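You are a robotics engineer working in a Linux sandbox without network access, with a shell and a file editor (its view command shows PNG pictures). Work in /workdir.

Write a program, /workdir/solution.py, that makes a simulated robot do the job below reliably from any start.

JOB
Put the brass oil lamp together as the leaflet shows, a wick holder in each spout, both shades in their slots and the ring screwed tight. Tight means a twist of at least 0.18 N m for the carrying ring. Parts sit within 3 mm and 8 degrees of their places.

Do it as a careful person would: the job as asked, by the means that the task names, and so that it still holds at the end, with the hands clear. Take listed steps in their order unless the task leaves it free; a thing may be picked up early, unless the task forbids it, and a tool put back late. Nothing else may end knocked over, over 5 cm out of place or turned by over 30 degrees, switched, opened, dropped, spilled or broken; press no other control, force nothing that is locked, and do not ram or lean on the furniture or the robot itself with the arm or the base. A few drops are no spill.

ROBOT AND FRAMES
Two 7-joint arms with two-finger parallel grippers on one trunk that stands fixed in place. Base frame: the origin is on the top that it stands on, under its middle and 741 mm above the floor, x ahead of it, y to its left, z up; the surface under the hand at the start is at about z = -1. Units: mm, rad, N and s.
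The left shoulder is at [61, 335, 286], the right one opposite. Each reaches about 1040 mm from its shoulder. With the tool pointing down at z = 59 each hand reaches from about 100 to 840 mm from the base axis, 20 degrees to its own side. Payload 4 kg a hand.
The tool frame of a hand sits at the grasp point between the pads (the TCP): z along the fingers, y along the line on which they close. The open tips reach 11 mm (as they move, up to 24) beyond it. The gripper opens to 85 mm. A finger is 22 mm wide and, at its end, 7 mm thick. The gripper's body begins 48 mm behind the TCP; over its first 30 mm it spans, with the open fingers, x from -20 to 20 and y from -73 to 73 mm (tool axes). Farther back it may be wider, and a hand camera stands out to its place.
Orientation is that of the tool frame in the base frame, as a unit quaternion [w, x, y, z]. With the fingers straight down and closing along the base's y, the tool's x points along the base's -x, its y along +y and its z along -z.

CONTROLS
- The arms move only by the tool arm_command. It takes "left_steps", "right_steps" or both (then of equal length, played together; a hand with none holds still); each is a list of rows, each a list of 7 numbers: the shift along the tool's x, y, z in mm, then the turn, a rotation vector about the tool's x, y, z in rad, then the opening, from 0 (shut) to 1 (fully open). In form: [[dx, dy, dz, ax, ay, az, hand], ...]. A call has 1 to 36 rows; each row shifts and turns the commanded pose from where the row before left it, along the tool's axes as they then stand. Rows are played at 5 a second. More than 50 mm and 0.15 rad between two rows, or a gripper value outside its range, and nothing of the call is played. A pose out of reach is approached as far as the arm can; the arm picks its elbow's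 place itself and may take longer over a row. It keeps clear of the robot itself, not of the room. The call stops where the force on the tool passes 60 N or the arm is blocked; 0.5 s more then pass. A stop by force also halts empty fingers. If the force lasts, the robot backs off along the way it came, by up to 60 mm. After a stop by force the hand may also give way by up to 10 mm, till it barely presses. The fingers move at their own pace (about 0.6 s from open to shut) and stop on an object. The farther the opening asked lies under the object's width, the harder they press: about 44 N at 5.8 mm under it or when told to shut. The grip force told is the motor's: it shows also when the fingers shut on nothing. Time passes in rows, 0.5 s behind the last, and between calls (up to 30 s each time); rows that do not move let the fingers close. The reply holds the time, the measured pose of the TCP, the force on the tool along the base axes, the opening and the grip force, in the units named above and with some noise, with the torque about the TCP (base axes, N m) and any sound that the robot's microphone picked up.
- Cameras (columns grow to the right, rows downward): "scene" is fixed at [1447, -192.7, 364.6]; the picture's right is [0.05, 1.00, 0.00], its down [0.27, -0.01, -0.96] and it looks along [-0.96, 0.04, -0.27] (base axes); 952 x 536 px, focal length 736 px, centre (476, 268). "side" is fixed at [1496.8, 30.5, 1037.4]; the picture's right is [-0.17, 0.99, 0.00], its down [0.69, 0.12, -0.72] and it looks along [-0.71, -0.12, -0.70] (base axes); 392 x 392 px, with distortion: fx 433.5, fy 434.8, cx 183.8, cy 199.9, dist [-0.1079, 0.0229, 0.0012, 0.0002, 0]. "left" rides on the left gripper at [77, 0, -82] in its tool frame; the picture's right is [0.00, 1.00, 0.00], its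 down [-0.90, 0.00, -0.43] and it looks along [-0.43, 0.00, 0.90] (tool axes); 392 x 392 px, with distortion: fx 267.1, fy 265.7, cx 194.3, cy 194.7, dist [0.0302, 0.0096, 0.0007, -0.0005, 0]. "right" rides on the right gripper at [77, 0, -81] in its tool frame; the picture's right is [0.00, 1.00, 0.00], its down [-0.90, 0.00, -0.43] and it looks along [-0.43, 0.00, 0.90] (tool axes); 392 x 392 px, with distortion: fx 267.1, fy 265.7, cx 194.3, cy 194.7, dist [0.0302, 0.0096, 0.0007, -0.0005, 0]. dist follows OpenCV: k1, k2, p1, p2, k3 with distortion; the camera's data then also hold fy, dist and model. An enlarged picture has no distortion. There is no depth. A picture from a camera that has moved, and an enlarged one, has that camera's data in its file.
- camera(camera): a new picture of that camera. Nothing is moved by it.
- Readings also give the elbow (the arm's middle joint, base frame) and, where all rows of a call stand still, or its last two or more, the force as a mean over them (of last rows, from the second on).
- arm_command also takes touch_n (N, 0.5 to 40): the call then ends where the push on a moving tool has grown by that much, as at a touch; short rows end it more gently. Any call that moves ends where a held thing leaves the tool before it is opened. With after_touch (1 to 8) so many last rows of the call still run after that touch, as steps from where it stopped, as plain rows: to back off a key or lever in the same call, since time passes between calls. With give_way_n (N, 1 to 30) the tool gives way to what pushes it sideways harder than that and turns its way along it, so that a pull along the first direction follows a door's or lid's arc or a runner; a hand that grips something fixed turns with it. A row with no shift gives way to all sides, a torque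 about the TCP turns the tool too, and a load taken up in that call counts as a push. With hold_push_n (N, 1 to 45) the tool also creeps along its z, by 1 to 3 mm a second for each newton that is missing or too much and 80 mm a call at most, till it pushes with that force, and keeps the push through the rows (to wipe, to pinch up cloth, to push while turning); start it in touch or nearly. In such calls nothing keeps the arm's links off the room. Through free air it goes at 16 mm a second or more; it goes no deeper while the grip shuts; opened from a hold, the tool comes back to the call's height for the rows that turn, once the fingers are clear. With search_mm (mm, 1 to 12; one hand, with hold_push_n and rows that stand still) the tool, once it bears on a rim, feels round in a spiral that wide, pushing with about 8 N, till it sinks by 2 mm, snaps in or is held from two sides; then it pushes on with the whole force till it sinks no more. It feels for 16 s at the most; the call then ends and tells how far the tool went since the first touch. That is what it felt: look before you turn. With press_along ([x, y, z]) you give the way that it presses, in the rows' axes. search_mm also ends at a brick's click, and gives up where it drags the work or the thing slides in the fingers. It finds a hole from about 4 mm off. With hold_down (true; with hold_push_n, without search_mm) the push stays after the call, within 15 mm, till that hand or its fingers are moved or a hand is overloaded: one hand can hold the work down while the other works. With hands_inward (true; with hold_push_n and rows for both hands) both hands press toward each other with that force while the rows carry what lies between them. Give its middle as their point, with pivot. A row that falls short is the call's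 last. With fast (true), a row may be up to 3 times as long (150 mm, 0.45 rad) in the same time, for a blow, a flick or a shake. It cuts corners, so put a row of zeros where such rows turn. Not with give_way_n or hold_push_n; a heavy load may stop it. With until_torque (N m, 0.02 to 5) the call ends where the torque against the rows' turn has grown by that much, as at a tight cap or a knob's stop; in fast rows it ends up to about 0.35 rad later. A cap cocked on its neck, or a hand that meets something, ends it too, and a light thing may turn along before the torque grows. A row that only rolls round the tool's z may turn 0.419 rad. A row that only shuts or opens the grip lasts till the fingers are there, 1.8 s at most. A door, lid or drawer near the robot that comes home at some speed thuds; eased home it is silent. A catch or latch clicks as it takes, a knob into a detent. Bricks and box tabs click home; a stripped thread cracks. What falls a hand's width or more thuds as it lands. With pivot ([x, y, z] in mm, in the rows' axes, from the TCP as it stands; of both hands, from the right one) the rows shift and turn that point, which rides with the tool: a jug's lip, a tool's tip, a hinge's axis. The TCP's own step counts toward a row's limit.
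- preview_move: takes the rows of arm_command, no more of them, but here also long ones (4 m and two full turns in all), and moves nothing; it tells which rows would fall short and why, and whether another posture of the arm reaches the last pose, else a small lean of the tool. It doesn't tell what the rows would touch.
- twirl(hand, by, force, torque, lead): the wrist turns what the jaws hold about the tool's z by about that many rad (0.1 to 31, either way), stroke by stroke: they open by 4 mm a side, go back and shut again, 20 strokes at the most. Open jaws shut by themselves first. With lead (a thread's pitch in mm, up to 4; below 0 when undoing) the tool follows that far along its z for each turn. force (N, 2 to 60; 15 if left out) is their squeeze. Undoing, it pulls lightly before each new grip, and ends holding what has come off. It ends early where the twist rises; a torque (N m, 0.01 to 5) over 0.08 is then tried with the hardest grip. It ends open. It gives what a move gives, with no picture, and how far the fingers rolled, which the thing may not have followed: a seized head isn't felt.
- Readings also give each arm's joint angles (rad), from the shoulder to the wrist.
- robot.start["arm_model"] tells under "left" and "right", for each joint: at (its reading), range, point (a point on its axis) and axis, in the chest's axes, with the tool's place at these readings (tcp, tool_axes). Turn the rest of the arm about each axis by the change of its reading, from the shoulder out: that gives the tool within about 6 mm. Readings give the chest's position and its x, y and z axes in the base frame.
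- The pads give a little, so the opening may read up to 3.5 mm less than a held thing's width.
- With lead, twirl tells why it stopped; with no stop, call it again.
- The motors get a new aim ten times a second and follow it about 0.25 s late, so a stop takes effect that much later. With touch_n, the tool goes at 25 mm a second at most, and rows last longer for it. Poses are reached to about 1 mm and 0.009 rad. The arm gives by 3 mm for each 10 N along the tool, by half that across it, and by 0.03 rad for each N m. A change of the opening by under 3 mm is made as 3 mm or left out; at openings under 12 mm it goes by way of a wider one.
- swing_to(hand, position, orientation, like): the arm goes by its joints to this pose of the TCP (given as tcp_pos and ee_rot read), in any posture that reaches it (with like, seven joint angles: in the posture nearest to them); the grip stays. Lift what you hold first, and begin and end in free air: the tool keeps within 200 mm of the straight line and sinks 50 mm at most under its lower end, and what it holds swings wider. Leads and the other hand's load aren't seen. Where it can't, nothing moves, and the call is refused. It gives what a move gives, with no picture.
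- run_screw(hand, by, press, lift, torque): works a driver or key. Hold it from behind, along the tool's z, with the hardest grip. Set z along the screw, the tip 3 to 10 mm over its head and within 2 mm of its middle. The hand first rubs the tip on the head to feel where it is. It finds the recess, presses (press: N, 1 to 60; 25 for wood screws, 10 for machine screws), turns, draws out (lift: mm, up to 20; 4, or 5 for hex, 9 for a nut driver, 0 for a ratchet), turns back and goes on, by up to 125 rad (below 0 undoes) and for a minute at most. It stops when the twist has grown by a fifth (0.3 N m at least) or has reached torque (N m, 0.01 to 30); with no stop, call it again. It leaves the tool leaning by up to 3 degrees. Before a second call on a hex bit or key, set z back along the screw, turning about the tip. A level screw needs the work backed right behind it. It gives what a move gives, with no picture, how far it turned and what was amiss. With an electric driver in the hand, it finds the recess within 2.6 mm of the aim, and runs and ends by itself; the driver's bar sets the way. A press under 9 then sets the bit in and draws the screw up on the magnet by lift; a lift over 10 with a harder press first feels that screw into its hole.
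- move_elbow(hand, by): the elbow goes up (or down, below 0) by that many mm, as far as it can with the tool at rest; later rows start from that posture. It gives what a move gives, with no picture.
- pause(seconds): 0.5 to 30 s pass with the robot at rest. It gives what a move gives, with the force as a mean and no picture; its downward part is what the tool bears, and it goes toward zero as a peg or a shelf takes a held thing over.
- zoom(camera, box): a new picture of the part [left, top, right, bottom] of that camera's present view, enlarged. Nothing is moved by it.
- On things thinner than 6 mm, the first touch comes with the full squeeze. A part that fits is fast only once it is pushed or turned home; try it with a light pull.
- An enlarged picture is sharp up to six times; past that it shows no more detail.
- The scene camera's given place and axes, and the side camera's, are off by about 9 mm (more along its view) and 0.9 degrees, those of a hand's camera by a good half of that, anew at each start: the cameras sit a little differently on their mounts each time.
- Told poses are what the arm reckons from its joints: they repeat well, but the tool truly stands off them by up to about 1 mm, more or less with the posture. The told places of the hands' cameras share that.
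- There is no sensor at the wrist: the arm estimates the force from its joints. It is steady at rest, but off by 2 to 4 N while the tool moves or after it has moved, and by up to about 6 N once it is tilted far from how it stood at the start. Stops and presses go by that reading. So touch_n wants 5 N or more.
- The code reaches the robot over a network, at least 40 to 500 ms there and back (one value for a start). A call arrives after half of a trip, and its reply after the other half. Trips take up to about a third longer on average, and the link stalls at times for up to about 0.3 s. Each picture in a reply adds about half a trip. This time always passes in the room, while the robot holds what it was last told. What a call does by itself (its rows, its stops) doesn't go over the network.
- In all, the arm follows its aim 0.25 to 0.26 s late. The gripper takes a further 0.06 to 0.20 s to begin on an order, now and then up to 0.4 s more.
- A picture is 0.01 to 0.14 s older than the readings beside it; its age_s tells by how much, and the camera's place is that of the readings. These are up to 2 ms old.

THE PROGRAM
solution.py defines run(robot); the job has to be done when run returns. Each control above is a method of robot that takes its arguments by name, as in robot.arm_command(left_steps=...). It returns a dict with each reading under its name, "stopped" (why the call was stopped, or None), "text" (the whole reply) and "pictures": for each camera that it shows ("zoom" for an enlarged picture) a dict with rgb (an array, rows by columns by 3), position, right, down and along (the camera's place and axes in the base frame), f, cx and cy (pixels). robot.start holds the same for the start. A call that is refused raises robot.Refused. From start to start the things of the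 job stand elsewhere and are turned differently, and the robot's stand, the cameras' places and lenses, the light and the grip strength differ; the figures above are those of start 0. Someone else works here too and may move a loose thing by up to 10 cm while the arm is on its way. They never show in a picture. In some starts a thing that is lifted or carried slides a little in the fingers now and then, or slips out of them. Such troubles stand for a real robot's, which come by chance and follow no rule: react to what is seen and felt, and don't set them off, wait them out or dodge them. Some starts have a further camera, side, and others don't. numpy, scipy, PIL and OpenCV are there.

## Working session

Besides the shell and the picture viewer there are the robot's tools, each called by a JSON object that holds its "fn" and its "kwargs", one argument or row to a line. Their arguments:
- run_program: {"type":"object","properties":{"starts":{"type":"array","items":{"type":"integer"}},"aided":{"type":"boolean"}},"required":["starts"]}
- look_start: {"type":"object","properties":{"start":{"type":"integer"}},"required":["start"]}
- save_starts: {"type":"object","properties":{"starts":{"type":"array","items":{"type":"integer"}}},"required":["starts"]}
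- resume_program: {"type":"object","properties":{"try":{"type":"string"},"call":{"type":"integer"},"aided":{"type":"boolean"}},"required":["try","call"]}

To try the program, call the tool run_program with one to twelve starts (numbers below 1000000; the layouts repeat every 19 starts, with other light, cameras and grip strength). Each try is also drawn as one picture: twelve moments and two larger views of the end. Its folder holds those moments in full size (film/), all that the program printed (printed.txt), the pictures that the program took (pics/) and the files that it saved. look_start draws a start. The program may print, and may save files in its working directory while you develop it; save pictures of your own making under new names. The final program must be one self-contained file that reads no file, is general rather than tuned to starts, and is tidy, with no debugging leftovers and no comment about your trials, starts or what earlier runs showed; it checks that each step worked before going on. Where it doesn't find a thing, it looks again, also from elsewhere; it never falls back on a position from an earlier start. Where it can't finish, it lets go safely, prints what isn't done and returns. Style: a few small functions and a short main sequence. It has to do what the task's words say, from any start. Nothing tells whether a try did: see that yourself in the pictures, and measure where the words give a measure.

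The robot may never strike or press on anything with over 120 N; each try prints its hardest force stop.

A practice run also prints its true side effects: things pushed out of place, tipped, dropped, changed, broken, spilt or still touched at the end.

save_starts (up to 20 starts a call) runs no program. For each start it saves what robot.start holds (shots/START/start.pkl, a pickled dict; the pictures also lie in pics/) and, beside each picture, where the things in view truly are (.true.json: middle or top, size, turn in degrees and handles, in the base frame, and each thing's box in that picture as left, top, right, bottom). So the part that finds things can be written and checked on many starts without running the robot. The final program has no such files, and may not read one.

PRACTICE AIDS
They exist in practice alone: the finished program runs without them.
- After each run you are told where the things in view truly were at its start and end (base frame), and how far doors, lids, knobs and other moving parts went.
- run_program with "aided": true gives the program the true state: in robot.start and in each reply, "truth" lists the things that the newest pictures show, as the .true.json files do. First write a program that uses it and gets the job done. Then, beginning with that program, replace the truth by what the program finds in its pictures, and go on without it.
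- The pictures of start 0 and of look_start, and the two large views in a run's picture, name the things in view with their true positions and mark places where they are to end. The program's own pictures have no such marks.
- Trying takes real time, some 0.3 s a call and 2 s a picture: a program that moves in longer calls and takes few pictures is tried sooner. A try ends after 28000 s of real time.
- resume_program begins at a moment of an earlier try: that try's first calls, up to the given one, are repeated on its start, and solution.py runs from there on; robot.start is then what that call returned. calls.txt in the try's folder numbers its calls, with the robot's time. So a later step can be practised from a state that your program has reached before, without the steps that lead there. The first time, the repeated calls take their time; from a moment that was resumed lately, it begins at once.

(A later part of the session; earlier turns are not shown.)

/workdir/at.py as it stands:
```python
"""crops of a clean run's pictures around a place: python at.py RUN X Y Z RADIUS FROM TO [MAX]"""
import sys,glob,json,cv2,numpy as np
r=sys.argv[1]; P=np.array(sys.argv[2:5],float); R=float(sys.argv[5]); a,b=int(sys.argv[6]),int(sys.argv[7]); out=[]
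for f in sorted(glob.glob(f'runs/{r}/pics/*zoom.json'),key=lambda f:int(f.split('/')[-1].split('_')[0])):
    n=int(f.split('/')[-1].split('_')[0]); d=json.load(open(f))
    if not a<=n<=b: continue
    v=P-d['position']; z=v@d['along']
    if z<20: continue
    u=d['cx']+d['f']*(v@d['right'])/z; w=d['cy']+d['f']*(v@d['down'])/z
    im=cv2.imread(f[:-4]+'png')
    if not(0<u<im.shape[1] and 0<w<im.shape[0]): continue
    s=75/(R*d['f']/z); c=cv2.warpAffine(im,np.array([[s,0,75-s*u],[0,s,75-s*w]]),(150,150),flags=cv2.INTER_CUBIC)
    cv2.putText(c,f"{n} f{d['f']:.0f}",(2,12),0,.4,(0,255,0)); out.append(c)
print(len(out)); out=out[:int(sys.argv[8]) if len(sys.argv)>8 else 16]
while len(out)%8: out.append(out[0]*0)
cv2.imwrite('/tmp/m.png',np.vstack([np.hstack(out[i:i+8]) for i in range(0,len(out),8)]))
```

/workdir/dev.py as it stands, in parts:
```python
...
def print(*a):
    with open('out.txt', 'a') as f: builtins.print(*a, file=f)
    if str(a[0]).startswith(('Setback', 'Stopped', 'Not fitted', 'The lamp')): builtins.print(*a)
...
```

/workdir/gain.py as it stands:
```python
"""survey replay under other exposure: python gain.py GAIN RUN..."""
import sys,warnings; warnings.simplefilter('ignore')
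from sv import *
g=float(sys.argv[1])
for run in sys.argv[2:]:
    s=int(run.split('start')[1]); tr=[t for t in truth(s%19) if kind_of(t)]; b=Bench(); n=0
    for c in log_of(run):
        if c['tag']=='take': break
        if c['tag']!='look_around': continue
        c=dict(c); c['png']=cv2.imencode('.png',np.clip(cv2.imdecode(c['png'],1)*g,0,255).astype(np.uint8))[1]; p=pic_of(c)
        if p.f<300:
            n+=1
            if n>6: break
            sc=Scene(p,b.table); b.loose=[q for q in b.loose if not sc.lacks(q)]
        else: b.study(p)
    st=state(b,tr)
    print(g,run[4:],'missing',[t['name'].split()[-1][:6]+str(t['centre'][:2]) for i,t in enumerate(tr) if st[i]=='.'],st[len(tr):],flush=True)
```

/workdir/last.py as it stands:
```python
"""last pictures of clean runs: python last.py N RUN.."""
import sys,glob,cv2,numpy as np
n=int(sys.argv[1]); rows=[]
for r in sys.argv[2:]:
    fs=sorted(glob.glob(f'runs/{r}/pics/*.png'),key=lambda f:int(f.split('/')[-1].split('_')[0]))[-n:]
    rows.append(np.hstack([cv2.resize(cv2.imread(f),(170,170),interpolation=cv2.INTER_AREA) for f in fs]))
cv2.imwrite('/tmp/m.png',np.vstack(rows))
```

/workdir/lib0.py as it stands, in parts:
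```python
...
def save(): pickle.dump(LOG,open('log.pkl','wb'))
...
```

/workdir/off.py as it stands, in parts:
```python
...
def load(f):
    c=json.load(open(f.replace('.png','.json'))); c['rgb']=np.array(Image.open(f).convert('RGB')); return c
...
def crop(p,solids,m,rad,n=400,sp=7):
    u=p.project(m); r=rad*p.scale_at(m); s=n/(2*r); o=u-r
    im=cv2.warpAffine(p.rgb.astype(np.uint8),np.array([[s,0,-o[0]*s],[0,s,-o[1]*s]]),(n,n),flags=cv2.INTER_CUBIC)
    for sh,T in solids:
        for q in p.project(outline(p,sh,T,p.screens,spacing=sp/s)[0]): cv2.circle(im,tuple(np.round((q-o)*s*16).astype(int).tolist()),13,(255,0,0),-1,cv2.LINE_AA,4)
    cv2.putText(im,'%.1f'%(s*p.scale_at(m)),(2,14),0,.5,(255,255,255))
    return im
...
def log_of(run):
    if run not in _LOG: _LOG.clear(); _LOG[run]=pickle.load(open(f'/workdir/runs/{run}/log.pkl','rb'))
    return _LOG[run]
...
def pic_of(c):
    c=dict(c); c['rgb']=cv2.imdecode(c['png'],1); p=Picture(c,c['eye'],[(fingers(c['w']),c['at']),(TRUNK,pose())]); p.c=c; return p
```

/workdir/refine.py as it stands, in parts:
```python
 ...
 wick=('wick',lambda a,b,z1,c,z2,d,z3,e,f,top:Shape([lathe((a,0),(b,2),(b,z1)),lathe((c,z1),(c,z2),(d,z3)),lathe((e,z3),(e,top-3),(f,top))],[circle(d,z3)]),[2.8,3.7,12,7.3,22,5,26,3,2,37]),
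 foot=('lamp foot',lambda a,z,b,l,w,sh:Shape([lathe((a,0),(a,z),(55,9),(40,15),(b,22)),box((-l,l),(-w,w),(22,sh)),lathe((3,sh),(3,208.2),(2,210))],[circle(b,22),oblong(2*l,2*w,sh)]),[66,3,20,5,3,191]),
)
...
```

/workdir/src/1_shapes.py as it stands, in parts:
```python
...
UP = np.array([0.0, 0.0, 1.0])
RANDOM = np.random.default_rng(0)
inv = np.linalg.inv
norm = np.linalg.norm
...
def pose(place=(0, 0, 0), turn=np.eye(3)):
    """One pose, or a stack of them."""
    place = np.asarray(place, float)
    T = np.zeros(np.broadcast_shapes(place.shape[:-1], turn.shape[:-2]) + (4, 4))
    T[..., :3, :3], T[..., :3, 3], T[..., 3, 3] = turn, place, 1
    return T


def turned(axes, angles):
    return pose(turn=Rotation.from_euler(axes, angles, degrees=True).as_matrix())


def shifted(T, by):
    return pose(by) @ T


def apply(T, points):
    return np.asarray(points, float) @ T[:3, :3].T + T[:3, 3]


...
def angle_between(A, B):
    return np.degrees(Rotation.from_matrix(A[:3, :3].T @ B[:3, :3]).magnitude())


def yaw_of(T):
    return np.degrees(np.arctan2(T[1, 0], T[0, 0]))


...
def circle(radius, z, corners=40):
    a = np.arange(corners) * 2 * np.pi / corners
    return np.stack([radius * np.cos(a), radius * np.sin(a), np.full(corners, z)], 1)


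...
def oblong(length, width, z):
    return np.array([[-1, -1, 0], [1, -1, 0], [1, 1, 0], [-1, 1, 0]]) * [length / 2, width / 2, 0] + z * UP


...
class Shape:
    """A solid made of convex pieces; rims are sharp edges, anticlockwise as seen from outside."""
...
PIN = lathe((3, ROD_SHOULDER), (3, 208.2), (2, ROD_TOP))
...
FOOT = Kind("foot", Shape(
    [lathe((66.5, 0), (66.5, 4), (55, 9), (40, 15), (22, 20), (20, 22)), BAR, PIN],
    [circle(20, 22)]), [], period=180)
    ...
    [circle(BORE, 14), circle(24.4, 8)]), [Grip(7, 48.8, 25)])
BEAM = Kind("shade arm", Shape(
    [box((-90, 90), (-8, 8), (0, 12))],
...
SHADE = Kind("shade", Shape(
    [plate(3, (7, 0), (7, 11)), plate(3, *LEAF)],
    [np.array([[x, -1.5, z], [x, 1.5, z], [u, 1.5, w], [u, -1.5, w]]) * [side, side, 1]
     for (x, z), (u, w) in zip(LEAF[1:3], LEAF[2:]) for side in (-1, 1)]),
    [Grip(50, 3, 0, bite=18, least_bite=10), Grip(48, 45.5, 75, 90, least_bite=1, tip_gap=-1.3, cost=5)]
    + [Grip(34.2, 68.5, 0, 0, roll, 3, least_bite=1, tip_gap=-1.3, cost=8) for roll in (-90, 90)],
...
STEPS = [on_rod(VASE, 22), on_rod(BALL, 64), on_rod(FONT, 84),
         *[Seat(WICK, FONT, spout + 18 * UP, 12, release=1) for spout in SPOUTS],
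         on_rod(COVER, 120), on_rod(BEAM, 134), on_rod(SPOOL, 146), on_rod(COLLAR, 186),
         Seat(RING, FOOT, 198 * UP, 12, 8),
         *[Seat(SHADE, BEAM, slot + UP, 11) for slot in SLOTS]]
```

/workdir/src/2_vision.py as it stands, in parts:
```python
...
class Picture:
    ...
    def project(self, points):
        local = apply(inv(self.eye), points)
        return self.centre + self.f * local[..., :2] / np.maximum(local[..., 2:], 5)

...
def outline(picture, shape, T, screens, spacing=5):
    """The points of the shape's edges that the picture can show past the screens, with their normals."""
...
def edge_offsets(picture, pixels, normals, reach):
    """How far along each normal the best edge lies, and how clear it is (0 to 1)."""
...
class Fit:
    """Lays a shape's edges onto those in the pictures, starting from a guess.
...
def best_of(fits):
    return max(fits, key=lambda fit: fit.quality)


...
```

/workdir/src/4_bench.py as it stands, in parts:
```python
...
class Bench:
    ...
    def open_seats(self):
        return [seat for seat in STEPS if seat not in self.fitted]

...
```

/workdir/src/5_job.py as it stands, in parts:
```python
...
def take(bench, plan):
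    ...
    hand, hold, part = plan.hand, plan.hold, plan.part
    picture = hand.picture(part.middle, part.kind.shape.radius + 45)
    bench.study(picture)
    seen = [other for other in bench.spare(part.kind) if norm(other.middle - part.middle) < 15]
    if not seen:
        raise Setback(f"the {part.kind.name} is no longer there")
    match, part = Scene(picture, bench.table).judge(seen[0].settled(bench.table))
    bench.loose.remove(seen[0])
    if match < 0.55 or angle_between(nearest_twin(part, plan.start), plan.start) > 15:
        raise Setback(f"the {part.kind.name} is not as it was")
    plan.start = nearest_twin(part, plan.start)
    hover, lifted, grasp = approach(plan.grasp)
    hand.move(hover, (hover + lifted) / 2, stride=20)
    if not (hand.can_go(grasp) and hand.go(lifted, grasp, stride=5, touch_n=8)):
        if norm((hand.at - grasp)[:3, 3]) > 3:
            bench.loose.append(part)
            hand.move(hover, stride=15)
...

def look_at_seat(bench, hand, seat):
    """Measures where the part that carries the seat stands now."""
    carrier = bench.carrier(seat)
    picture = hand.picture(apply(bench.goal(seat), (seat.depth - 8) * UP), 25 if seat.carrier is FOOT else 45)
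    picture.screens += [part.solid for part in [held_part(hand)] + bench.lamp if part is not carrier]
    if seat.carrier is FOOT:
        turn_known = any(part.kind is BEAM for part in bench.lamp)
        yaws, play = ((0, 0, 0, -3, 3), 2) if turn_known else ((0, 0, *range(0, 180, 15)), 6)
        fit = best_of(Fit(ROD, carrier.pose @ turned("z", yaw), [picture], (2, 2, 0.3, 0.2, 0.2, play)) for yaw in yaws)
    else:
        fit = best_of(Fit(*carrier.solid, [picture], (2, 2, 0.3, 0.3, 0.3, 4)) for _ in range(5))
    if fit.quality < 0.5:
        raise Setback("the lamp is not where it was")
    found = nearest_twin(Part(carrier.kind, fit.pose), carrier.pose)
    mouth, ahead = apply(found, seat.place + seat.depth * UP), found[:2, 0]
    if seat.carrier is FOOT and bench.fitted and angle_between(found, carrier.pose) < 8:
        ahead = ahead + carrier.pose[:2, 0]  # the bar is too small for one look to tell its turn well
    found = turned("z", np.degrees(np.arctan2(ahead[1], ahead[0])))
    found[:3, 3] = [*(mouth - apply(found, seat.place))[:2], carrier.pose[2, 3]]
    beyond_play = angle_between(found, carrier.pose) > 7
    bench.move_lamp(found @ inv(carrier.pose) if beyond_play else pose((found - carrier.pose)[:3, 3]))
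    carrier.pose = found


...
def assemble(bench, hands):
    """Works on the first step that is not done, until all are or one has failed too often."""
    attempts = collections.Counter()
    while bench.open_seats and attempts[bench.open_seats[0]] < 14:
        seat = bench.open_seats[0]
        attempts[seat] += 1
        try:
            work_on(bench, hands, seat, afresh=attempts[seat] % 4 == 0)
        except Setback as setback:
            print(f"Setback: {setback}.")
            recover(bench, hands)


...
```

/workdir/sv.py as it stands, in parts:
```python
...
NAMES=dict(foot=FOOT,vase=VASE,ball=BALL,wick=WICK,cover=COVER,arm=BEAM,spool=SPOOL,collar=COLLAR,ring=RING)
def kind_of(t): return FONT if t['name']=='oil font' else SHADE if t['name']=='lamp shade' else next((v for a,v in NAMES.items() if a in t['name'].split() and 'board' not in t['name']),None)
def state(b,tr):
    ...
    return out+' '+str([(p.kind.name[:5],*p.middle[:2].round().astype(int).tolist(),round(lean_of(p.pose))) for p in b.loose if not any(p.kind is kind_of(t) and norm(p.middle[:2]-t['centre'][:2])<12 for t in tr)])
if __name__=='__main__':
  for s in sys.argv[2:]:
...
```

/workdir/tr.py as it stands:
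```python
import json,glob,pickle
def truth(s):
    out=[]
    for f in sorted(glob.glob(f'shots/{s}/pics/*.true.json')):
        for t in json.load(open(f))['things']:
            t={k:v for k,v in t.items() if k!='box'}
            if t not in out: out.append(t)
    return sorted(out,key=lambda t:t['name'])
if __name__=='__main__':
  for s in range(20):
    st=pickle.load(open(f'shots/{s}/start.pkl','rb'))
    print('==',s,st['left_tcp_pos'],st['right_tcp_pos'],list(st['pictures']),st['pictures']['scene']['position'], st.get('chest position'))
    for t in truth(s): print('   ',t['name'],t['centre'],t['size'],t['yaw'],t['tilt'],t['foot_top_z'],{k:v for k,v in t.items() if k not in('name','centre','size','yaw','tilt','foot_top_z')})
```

View /workdir/runs/022_start46/film.png

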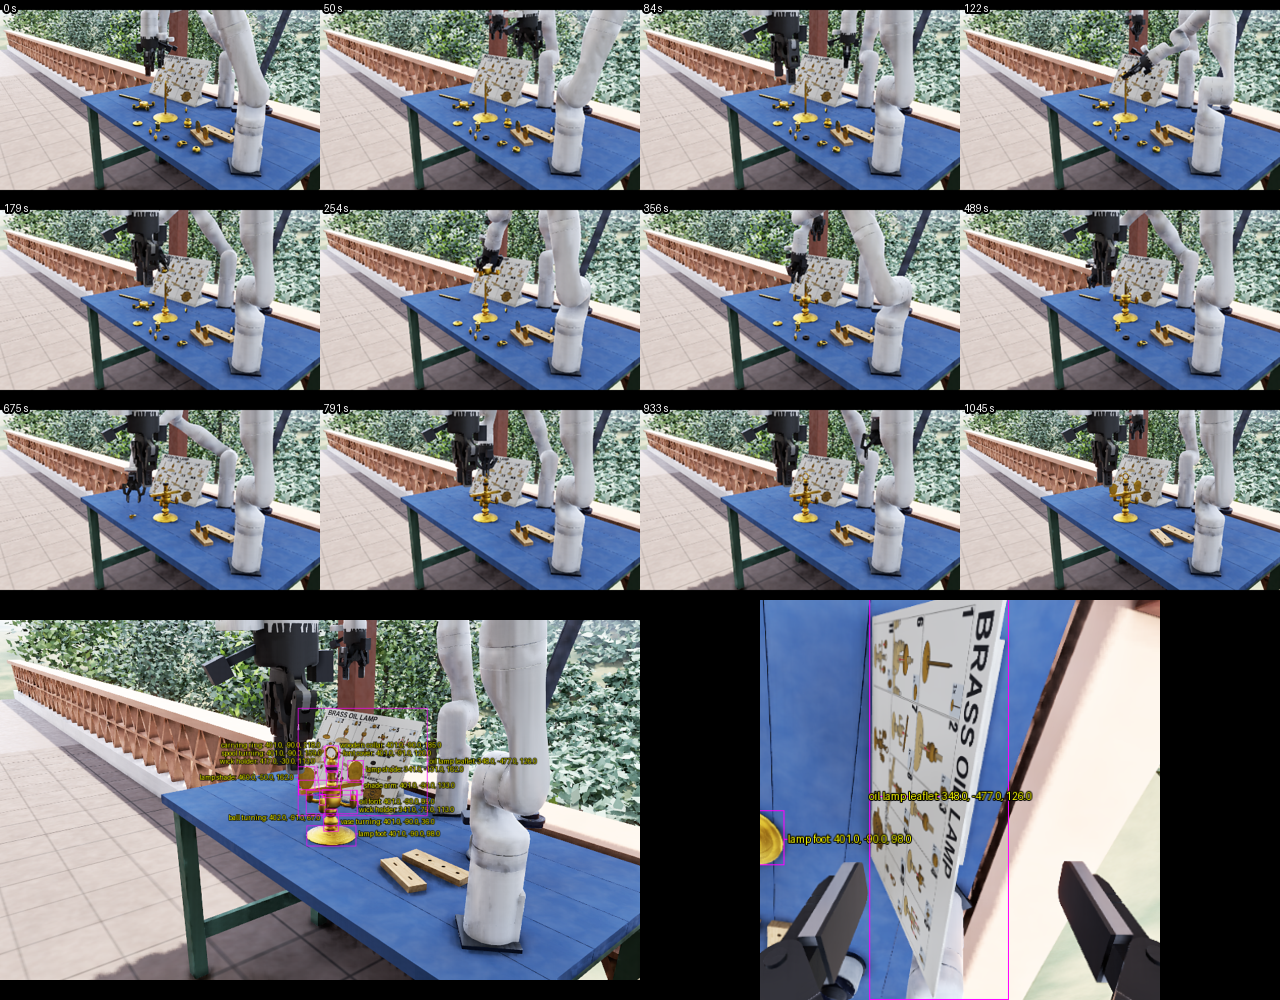

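View /workdir/start0/pics/000_scene.png

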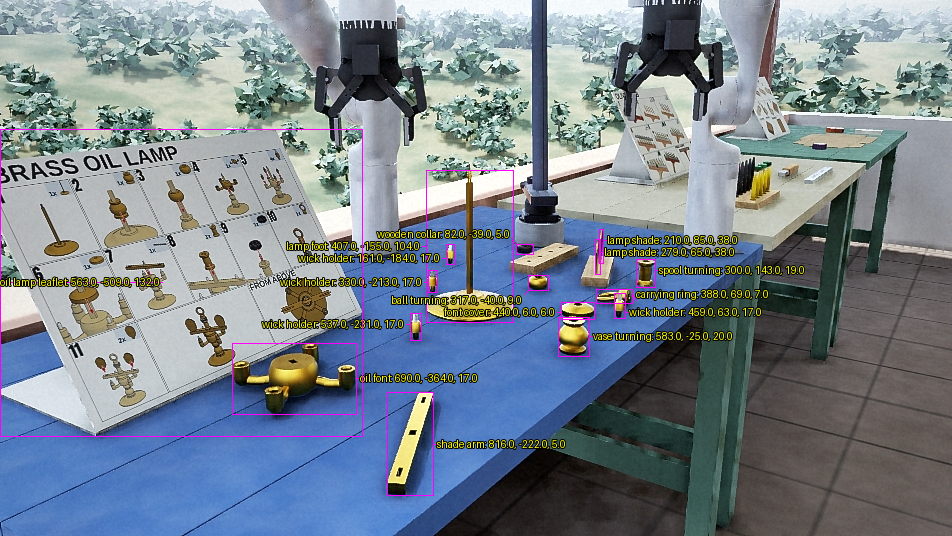

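```bash
cd /workdir && python - <<'E'
import sys; sys.path.insert(0,'/workdir'); from ed import *
sub('''    if match < 0.55 or angle_between(''','''    if match < (0.35 if part.kind is SHADE else 0.55) or angle_between(''')
sub('attempts[bench.open_seats[0]] < 14','attempts[bench.open_seats[0]] < 20')
E
cat > /tmp/y1.py <<'E'
import sys,warnings; warnings.simplefilter('ignore'); sys.path.insert(0,'/workdir')
from sv import *
w=lambda a:(a+90)%180-90
for d in sorted(glob.glob('/workdir/runs/02[01]*')):
    run=d.split('/')[-1]; L=log_of(run); est=[]; fo=[]; ar=[]
    for c in L:
        T={t['name']:t for t in c['truth'] or []}
        if 'lamp foot' not in T: continue
        y=T['lamp foot']['yaw']
        if c['tag']=='look_at_seat' and c['fits'][-1][0]=='ROD':
            f=max(c['fits'],key=lambda f:f[2]); est.append(round(float(w(yaw_of(f[1])-y))))
        for n,o in (('oil font',fo),('shade arm',ar)):
            if n in T and norm(np.subtract(T[n]['centre'],T['lamp foot']['centre']))<40:
                v=int(w(T[n]['yaw']-y))
                if not o or o[-1]!=v: o.append(v)
    print(run,'rod looks',est,'font',fo,'arm',ar)
E
python /tmp/y1.py
```

```text
020_start101 rod looks [2, -1, -1, 1, -1, -2, 1, -3] font [0, -1, 0] arm [0, -1]
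020_start11 rod looks [9, 1, 0, 2, 5, 1, 3, 0] font [2] arm [3]
020_start16 rod looks [1, 9, -66, 3] font [] arm []
020_start2 rod looks [-19, 0, 3, 0, 2, -5, -2, -4, -3] font [1, 3, -5, -4, -3] arm [-4, -3, -2]
020_start29 rod looks [-4, 2, 1, 4, -2, -1, -1, 2] font [0] arm [0]
020_start3 rod looks [1, 2, 1, -2, 7, 1, -1, 0] font [1] arm [3]
020_start44 rod looks [-1, 1, 0, 1, 4, -1, 2, 4] font [-1, 0] arm [2]
020_start48 rod looks [1, -2, 1, 1, 1, -1, 2, 1] font [0, -1] arm [0]
020_start5 rod looks [-1, -1, 0, 0] font [0, -1] arm []
020_start7 rod looks [-10, -2, 3, -3, -1, -2, -1, 2] font [3, 2, 3, 2] arm [-1]
020_start8 rod looks [2, 1, -1, 2, 1, 2, 5, 6] font [1] arm [1, 0]
020_start9 rod looks [-6, 0, 1, 0, -2] font [0] arm []
021_start0 rod looks [-2, -1, 0, 1, 5, 1, 2, 1] font [-1] arm [2, 5]
021_start1 rod looks [14, 2, 0] font [1, 4] arm []
021_start10 rod looks [2, 0, 0, 1, 1, -1, 1, 0] font [0] arm [0]
021_start12 rod looks [-2, 0, 0, -2, 1, 0, -1, -4] font [-1, 0] arm [0]
021_start13 rod looks [2, 1, 2, 1, -5, 0, -1, -1] font [1] arm [-2]
021_start14 rod looks [-20, -2, -1, 3, -3, -4, -2, -3, -3] font [1, 2, 1] arm [-2, -3]
021_start16 rod looks [-1, -1, 1, 0, -1, 1, -2, -1] font [-1] arm [-1]
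021_start17 rod looks [-63, -4, 1, 0, -5, -1, -4, -3] font [-1, -2] arm [-3]
021_start19 rod looks [-1, -1, -3, -2, 2, 0, -1, -3] font [-2, -3] arm [0, -1]
021_start4 rod looks [9, -5, 0, -2, -3, -5, -7, -9] font [-3] arm [-3]
021_start5 rod looks [-4, 4, -1, 1, 0, 0, -1, -3] font [-1, 0] arm [0]
021_start9 rod looks [-5, 1, -1, 0, -5, -2, -5, -6] font [-2, -3] arm [-3]
```

```bash
cd /workdir && cat > /tmp/y2.py <<'E'
import sys,warnings; warnings.simplefilter('ignore'); sys.path.insert(0,'/workdir')
from sv import *
rows=[]
for run in ('021_start4','020_start11'):
    L=log_of(run); cs=[c for c in L if c['tag']=='look_at_seat' and c['fits'][-1][0]=='ROD']; ps=[c for c in L if c['tag']=='pose_in_seat']
    rows.append(np.hstack([cv2.resize(cv2.imdecode(c['png'],1),(300,300),interpolation=cv2.INTER_AREA) for c in (cs[0],cs[2],cs[4],ps[1])]))
Image.fromarray(np.vstack(rows)).save('/tmp/m.png')
E
python /tmp/y2.py
```

```text
(no output)
```

View /tmp/m.png

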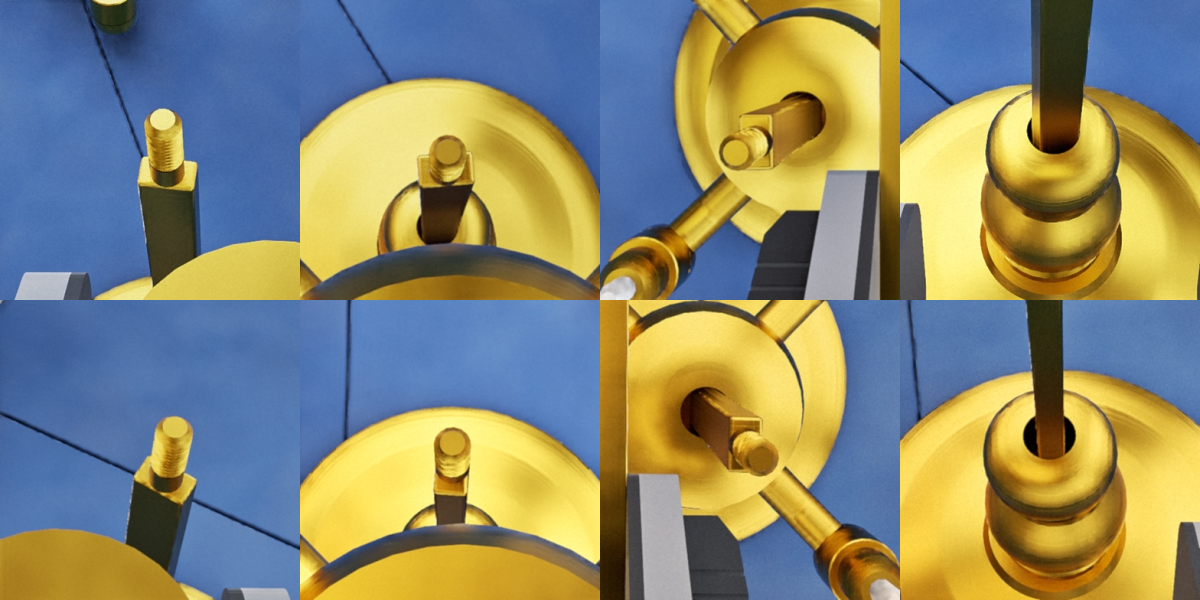

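```bash
cd /workdir && cat > /tmp/y3.py <<'E'
import sys,warnings; warnings.simplefilter('ignore'); sys.path.insert(0,'/workdir')
from sv import *
D=[]
for d in sorted(glob.glob('/workdir/runs/02[01]*')):
    run=d.split('/')[-1]; k=0
    for c in log_of(run):
        T={t['name']:t for t in c['truth'] or []}
        if 'lamp foot' not in T or not c['fits']: continue
        if c['tag']=='look_at_seat' and c['fits'][-1][0]=='ROD':
            f=max(c['fits'],key=lambda f:f[2]); D.append(dict(c=c,run=run,fit=f[1],truth=T,held=held,kind=held[0])); last=f[1]
        if c['tag']=='look_in_hand': held=max(c['fits'],key=lambda f:f[2])[:2]
        if c['tag']=='pose_in_seat' and c['fits'][-1][0] in('VASE','BALL','FONT','COVER'):
            f=max(c['fits'],key=lambda f:f[2]); D.append(dict(c=c,run=run,fit=last,truth=T,held=f[:2],kind='after'+f[0]))
pickle.dump(D,open('/tmp/rod.pkl','wb')); print(len(D))
V=[d for d in D if d['kind']=='VASE']; ims=[]
for d in V[1:5]:
    p=pic_of(d['c']); ims.append(crop(p,[],apply(d['fit'],185*UP),14,300))
Image.fromarray(np.hstack(ims)).save('/tmp/m.png')
E
python /tmp/y3.py
```

```text
324
```

View /tmp/m.png

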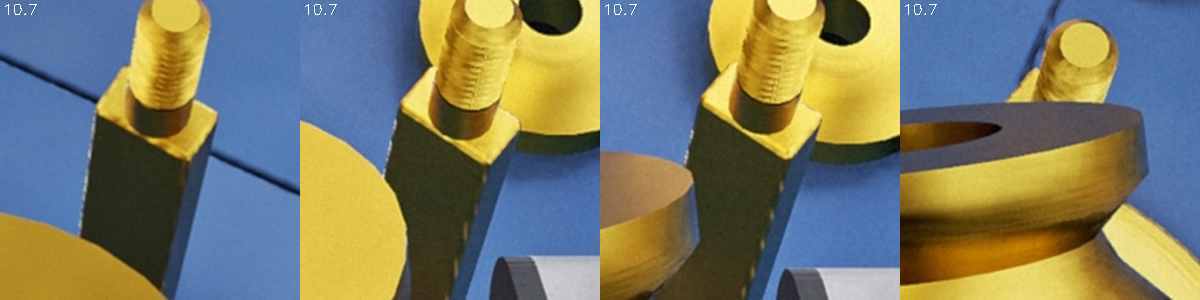

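```bash
cd /workdir && cat > /tmp/y4.py <<'E'
import sys,warnings; warnings.simplefilter('ignore'); sys.path.insert(0,'/workdir')
from sv import *
D=[d for d in pickle.load(open('/tmp/rod.pkl','rb')) if d['kind'] not in('SPOOL','COLLAR','RING')]
w=lambda a:(a+90)%180-90
def rounded(l,b,r,z): return np.vstack([circle(r,0,16)+c for c in oblong(l-2*r,b-2*r,z)])
def rod(l,b,r,top,long):
    bar=np.vstack([rounded(l,b,r,22),rounded(l,b,r,192-r),rounded(l-.6*r,b-.6*r,.7*r,192-.3*r),oblong(l-2*r,b-2*r,192)])
    rims=[circle(2,210)]+([oblong(l-top*r,b-top*r,192-(1-top)*r)] if top is not None else [])
    if long:
        A,B=oblong(l-.6*r,b-.6*r,22),oblong(l-.6*r,b-.6*r,192-.3*r)
        rims+=[np.array([A[i],A[(i+1)%4],B[(i+1)%4],B[i]]) for i in range(4)]
    return Shape([bar,PIN],rims)
def run(name,shape):
    E=collections.defaultdict(list); Q=[]
    for d in D:
        p=d.setdefault('p',pic_of(d['c'])); y=d['truth']['lamp foot']['yaw']; base=pose(d['fit'][:3,3])@turned('z',y)
        k=d['kind'].replace('after',''); n=[s.kind for s in STEPS].index(globals()[k])
        p.screens=p.screens[:2]+[(globals()[k].shape,d['held'][1])]+[(s.kind.shape,base@pose(s.place)) for s in STEPS[:n] if s.carrier is FOOT]
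        f=best_of(Fit(shape,base@turned('z',a),[p],(1,1,.3,.2,.2,6)) for a in(-4,4))
        E[d['kind']].append(w(yaw_of(f.pose)-y)); Q.append(f.quality); d[name]=E[d['kind']][-1]
    print(name,'q',np.mean(Q).round(3),{k:(float(np.median(np.abs(v)).round(1)),float(np.percentile(np.abs(v),90).round(1))) for k,v in E.items()},flush=True)
if __name__=='__main__':
  for a in sys.argv[1:]: run(a,eval(a))
E
(timeout 560 python /tmp/y4.py ROD "rod(10,6,.7,.3,0)" "rod(10,6,.7,None,0)" > /tmp/y4a.txt 2>&1 &); timeout 560 python /tmp/y4.py "rod(10,6,.7,None,1)" "rod(9.9,5.9,.6,None,1)" "rod(10,6,1,None,1)"; sleep 10; cat /tmp/y4a.txt
```

```text
rod(10,6,.7,None,1) q 0.897 {'VASE': (1.8, 5.7), 'afterVASE': (2.6, 4.4), 'BALL': (2.0, 3.2), 'afterBALL': (2.6, 4.3), 'FONT': (0.7, 1.9), 'afterFONT': (1.5, 2.6), 'COVER': (0.8, 1.7), 'afterCOVER': (0.7, 2.8), 'BEAM': (3.0, 3.9)}
rod(9.9,5.9,.6,None,1) q 0.896 {'VASE': (1.5, 4.4), 'afterVASE': (2.6, 4.8), 'BALL': (1.4, 3.2), 'afterBALL': (2.6, 4.7), 'FONT': (0.6, 1.2), 'afterFONT': (1.1, 2.4), 'COVER': (0.9, 1.7), 'afterCOVER': (0.8, 3.7), 'BEAM': (2.3, 3.9)}
rod(10,6,1,None,1) q 0.882 {'VASE': (1.4, 5.0), 'afterVASE': (2.5, 4.0), 'BALL': (1.3, 3.3), 'afterBALL': (3.3, 4.3), 'FONT': (0.6, 1.4), 'afterFONT': (1.3, 3.1), 'COVER': (0.7, 3.0), 'afterCOVER': (0.9, 4.2), 'BEAM': (2.4, 3.6)}
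ROD q 0.895 {'VASE': (1.8, 5.6), 'afterVASE': (2.3, 7.8), 'BALL': (0.8, 2.9), 'afterBALL': (3.3, 4.8), 'FONT': (0.9, 2.3), 'afterFONT': (2.1, 3.2), 'COVER': (1.0, 2.2), 'afterCOVER': (2.2, 4.6), 'BEAM': (1.9, 4.5)}
rod(10,6,.7,.3,0) q 0.905 {'VASE': (0.9, 7.4), 'afterVASE': (2.2, 5.6), 'BALL': (0.8, 1.6), 'afterBALL': (1.7, 4.0), 'FONT': (0.4, 2.1), 'afterFONT': (1.3, 3.5), 'COVER': (0.6, 1.1), 'afterCOVER': (0.9, 2.7), 'BEAM': (1.8, 3.8)}
rod(10,6,.7,None,0) q 0.905 {'VASE': (2.5, 6.7), 'afterVASE': (2.2, 5.4), 'BALL': (1.6, 3.4), 'afterBALL': (1.7, 3.8), 'FONT': (1.4, 3.5), 'afterFONT': (2.0, 3.9), 'COVER': (1.0, 2.0), 'afterCOVER': (1.1, 4.8), 'BEAM': (2.8, 5.1)}
```

```bash
cd /workdir && cat > /tmp/y5.py <<'E'
import sys; sys.path.insert(0,'/tmp')
from y4 import *
S=rod(10,6,.7,.3,0); rows=[]
for d in D:
    p=pic_of(d['c']); y=d['truth']['lamp foot']['yaw']; base=pose(d['fit'][:3,3])@turned('z',y)
    k=d['kind'].replace('after',''); n=[s.kind for s in STEPS].index(globals()[k])
    p.screens=p.screens[:2]+[(globals()[k].shape,d['held'][1])]+[(s.kind.shape,base@pose(s.place)) for s in STEPS[:n] if s.carrier is FOOT]
    f=Fit(S,base,[p],(1,1,.3,.2,.2,.01)); pts,nr=outline(p,S,f.pose,p.screens); loc=apply(inv(f.pose),pts)
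    m=(loc[:,2]<189); pts,nr,loc=pts[m],nr[m],loc[m]
    if len(pts)<12: continue
    e=apply(inv(f.pose),p.eye[:3,3]); th=np.arctan2(e[1],e[0]); side=np.sign(loc[:,:2]@[-np.sin(th),np.cos(th)])
    px=p.project(pts); ax=p.project(apply(f.pose,loc*UP)); nr*=np.sign(((px-ax)*nr).sum(1))[:,None]
    off,cl=edge_offsets(p,px,nr,3); sc=((p.project(apply(f.pose,loc+side[:,None]*[-np.sin(th),np.cos(th),0]))-px)*nr).sum(1)
    if min(((side==s)&(cl>.5)).sum() for s in(-1,1))<5 or norm(e[:2])<40: continue
    rows.append((np.degrees(np.arctan2(abs(e[1]),abs(e[0]))),sum(np.median((off/sc)[(side==s)&(cl>.5)]) for s in(-1,1)),np.median(sc)))
R=np.array(rows); print(len(R))
for lo in range(0,90,10):
    for nm,m in(('hi',R[:,2]>5),('lo',R[:,2]<=5)):
        v=R[m&(R[:,0]>=lo)&(R[:,0]<lo+10),1]
        if len(v): print(lo,nm,len(v),np.percentile(v,[20,50,80]),end=' | ')
    print()
E
timeout 560 python /tmp/y5.py
```

```text
148
0 hi 13 [-0.14 -0.05 -0.01] | 0 lo 8 [-0.12 -0.11 -0.07] | 
10 hi 6 [-0.18 -0.11 -0.02] | 10 lo 6 [-0.27 -0.27 -0.26] | 
20 hi 11 [-0.17 -0.08 -0.03] | 20 lo 7 [-0.15 -0.14 -0.12] | 
30 hi 1 [-0.09 -0.09 -0.09] | 30 lo 2 [-0.1  -0.06 -0.02] | 
40 hi 18 [-0.11 -0.03 -0.01] | 40 lo 1 [-0.04 -0.04 -0.04] | 
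50 hi 13 [-0.08 -0.02  0.02] | 50 lo 6 [-0.21 -0.2  -0.19] | 
60 hi 10 [-0.21 -0.03  0.02] | 60 lo 13 [-0.14 -0.08 -0.06] | 
70 hi 14 [-0.06 -0.    0.02] | 70 lo 1 [-0.04 -0.04 -0.04] | 
80 hi 10 [-0.16 -0.05  0.  ] | 80 lo 8 [-0.27 -0.2  -0.19] | 
```

```bash
cd /workdir && cat > /tmp/y6.py <<'E'
import sys; sys.path.insert(0,'/tmp')
from y4 import *
D=[d for d in D if not d['kind'].startswith('after')]
for a in sys.argv[1:]:
    shape=eval(a); H=collections.defaultdict(list); out=collections.defaultdict(list); xy=[]
    for d in D:
        p=pic_of(d['c']); y=d['truth']['lamp foot']['yaw']; base=pose(d['fit'][:3,3])@turned('z',y)
        k=d['kind']; n=[s.kind for s in STEPS].index(globals()[k])
        p.screens=p.screens[:2]+[(globals()[k].shape,d['held'][1])]+[(s.kind.shape,base@pose(s.place)) for s in STEPS[:n] if s.carrier is FOOT]
        e=RANDOM.normal(0,1.5); base=shifted(base,[*RANDOM.normal(0,.7,2),0])
        f=best_of(Fit(shape,base@turned('z',e+a),[p],(2,2,.3,.2,.2,6)) for a in(0,0,0,15,-15))
        h=H[d['run']]; h.append(w(yaw_of(f.pose)-y)); ch=np.array(h[-5:])-h[-1]; out[k].append(h[-1]); xy.append(norm(apply(f.pose-d['fit'],210*UP)[:2]))
        if k in('FONT','BEAM'): out['med'+k].append(h[-1]+np.median(ch[abs(ch)<6]))
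    print(a,{k:np.percentile(np.abs(v),[50,90,100]).round(1).tolist() for k,v in out.items()},np.percentile(xy,[50,95,100]),flush=True)
E
(timeout 560 python /tmp/y6.py ROD "rod(10,6,.7,.3,0)" "rod(9.94,5.94,.7,0,0)" "rod(9.94,5.94,.7,.3,1)"> /tmp/y4a.txt 2>&1 &); timeout 560 python /tmp/y6.py "rod(9.94,5.94,.7,.3,0)" "rod(9.94,5.94,.7,.6,0)" "rod(9.9,5.9,.7,.3,0)" "rod(9.94,5.94,.7,.6,1)"; sleep 10; cat /tmp/y4a.txt
```

```text
rod(9.94,5.94,.7,.3,0) {'VASE': [1.3, 7.5, 17.5], 'BALL': [1.1, 2.4, 3.7], 'FONT': [0.9, 2.4, 3.6], 'medFONT': [0.8, 1.9, 2.7], 'COVER': [0.7, 1.8, 2.8], 'BEAM': [2.8, 6.0, 6.3], 'medBEAM': [0.8, 3.0, 6.3]} [0.02 0.14 2.35]
rod(9.94,5.94,.7,.6,0) {'VASE': [1.2, 6.1, 18.6], 'BALL': [1.0, 3.3, 4.7], 'FONT': [0.7, 2.6, 5.0], 'medFONT': [0.7, 3.0, 4.7], 'COVER': [1.1, 2.2, 4.1], 'BEAM': [3.4, 5.3, 5.4], 'medBEAM': [0.5, 2.2, 3.8]} [0.04 0.29 2.32]
rod(9.9,5.9,.7,.3,0) {'VASE': [1.1, 13.1, 25.1], 'BALL': [0.8, 2.1, 2.6], 'FONT': [1.2, 2.4, 3.4], 'medFONT': [0.6, 1.2, 2.8], 'COVER': [1.0, 3.5, 4.1], 'BEAM': [2.4, 5.1, 5.5], 'medBEAM': [0.5, 1.2, 1.4]} [0.02 0.14 2.33]
rod(9.94,5.94,.7,.6,1) {'VASE': [1.3, 5.5, 27.0], 'BALL': [1.1, 3.2, 4.4], 'FONT': [0.6, 3.1, 5.0], 'medFONT': [0.5, 2.1, 4.4], 'COVER': [1.4, 2.6, 3.4], 'BEAM': [3.7, 5.0, 5.7], 'medBEAM': [0.5, 2.4, 3.0]} [0.06 0.34 2.97]
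ROD {'VASE': [2.0, 10.2, 19.2], 'BALL': [1.5, 3.6, 9.6], 'FONT': [0.7, 2.2, 5.0], 'medFONT': [0.7, 2.4, 4.8], 'COVER': [1.1, 2.7, 3.9], 'BEAM': [3.6, 5.4, 6.9], 'medBEAM': [0.8, 2.3, 3.1]} [0.03 0.16 1.53]
rod(10,6,.7,.3,0) {'VASE': [0.7, 8.9, 17.4], 'BALL': [0.9, 1.9, 3.1], 'FONT': [0.6, 1.7, 1.9], 'medFONT': [0.6, 1.6, 1.9], 'COVER': [0.7, 1.5, 2.0], 'BEAM': [1.6, 4.5, 5.6], 'medBEAM': [0.5, 1.0, 2.9]} [0.03 0.17 2.63]
rod(9.94,5.94,.7,0,0) {'VASE': [1.0, 7.9, 18.1], 'BALL': [2.0, 6.8, 8.3], 'FONT': [0.4, 2.3, 3.5], 'medFONT': [0.7, 1.7, 2.8], 'COVER': [0.8, 1.8, 2.9], 'BEAM': [1.1, 4.0, 4.9], 'medBEAM': [0.5, 1.7, 2.5]} [0.05 0.35 3.46]
rod(9.94,5.94,.7,.3,1) {'VASE': [1.6, 7.1, 26.5], 'BALL': [1.7, 3.1, 4.0], 'FONT': [0.7, 2.0, 3.4], 'medFONT': [1.0, 2.0, 2.8], 'COVER': [1.0, 1.8, 1.9], 'BEAM': [2.7, 4.3, 5.0], 'medBEAM': [0.8, 1.9, 3.1]} [0.04 0.24 3.66]
```

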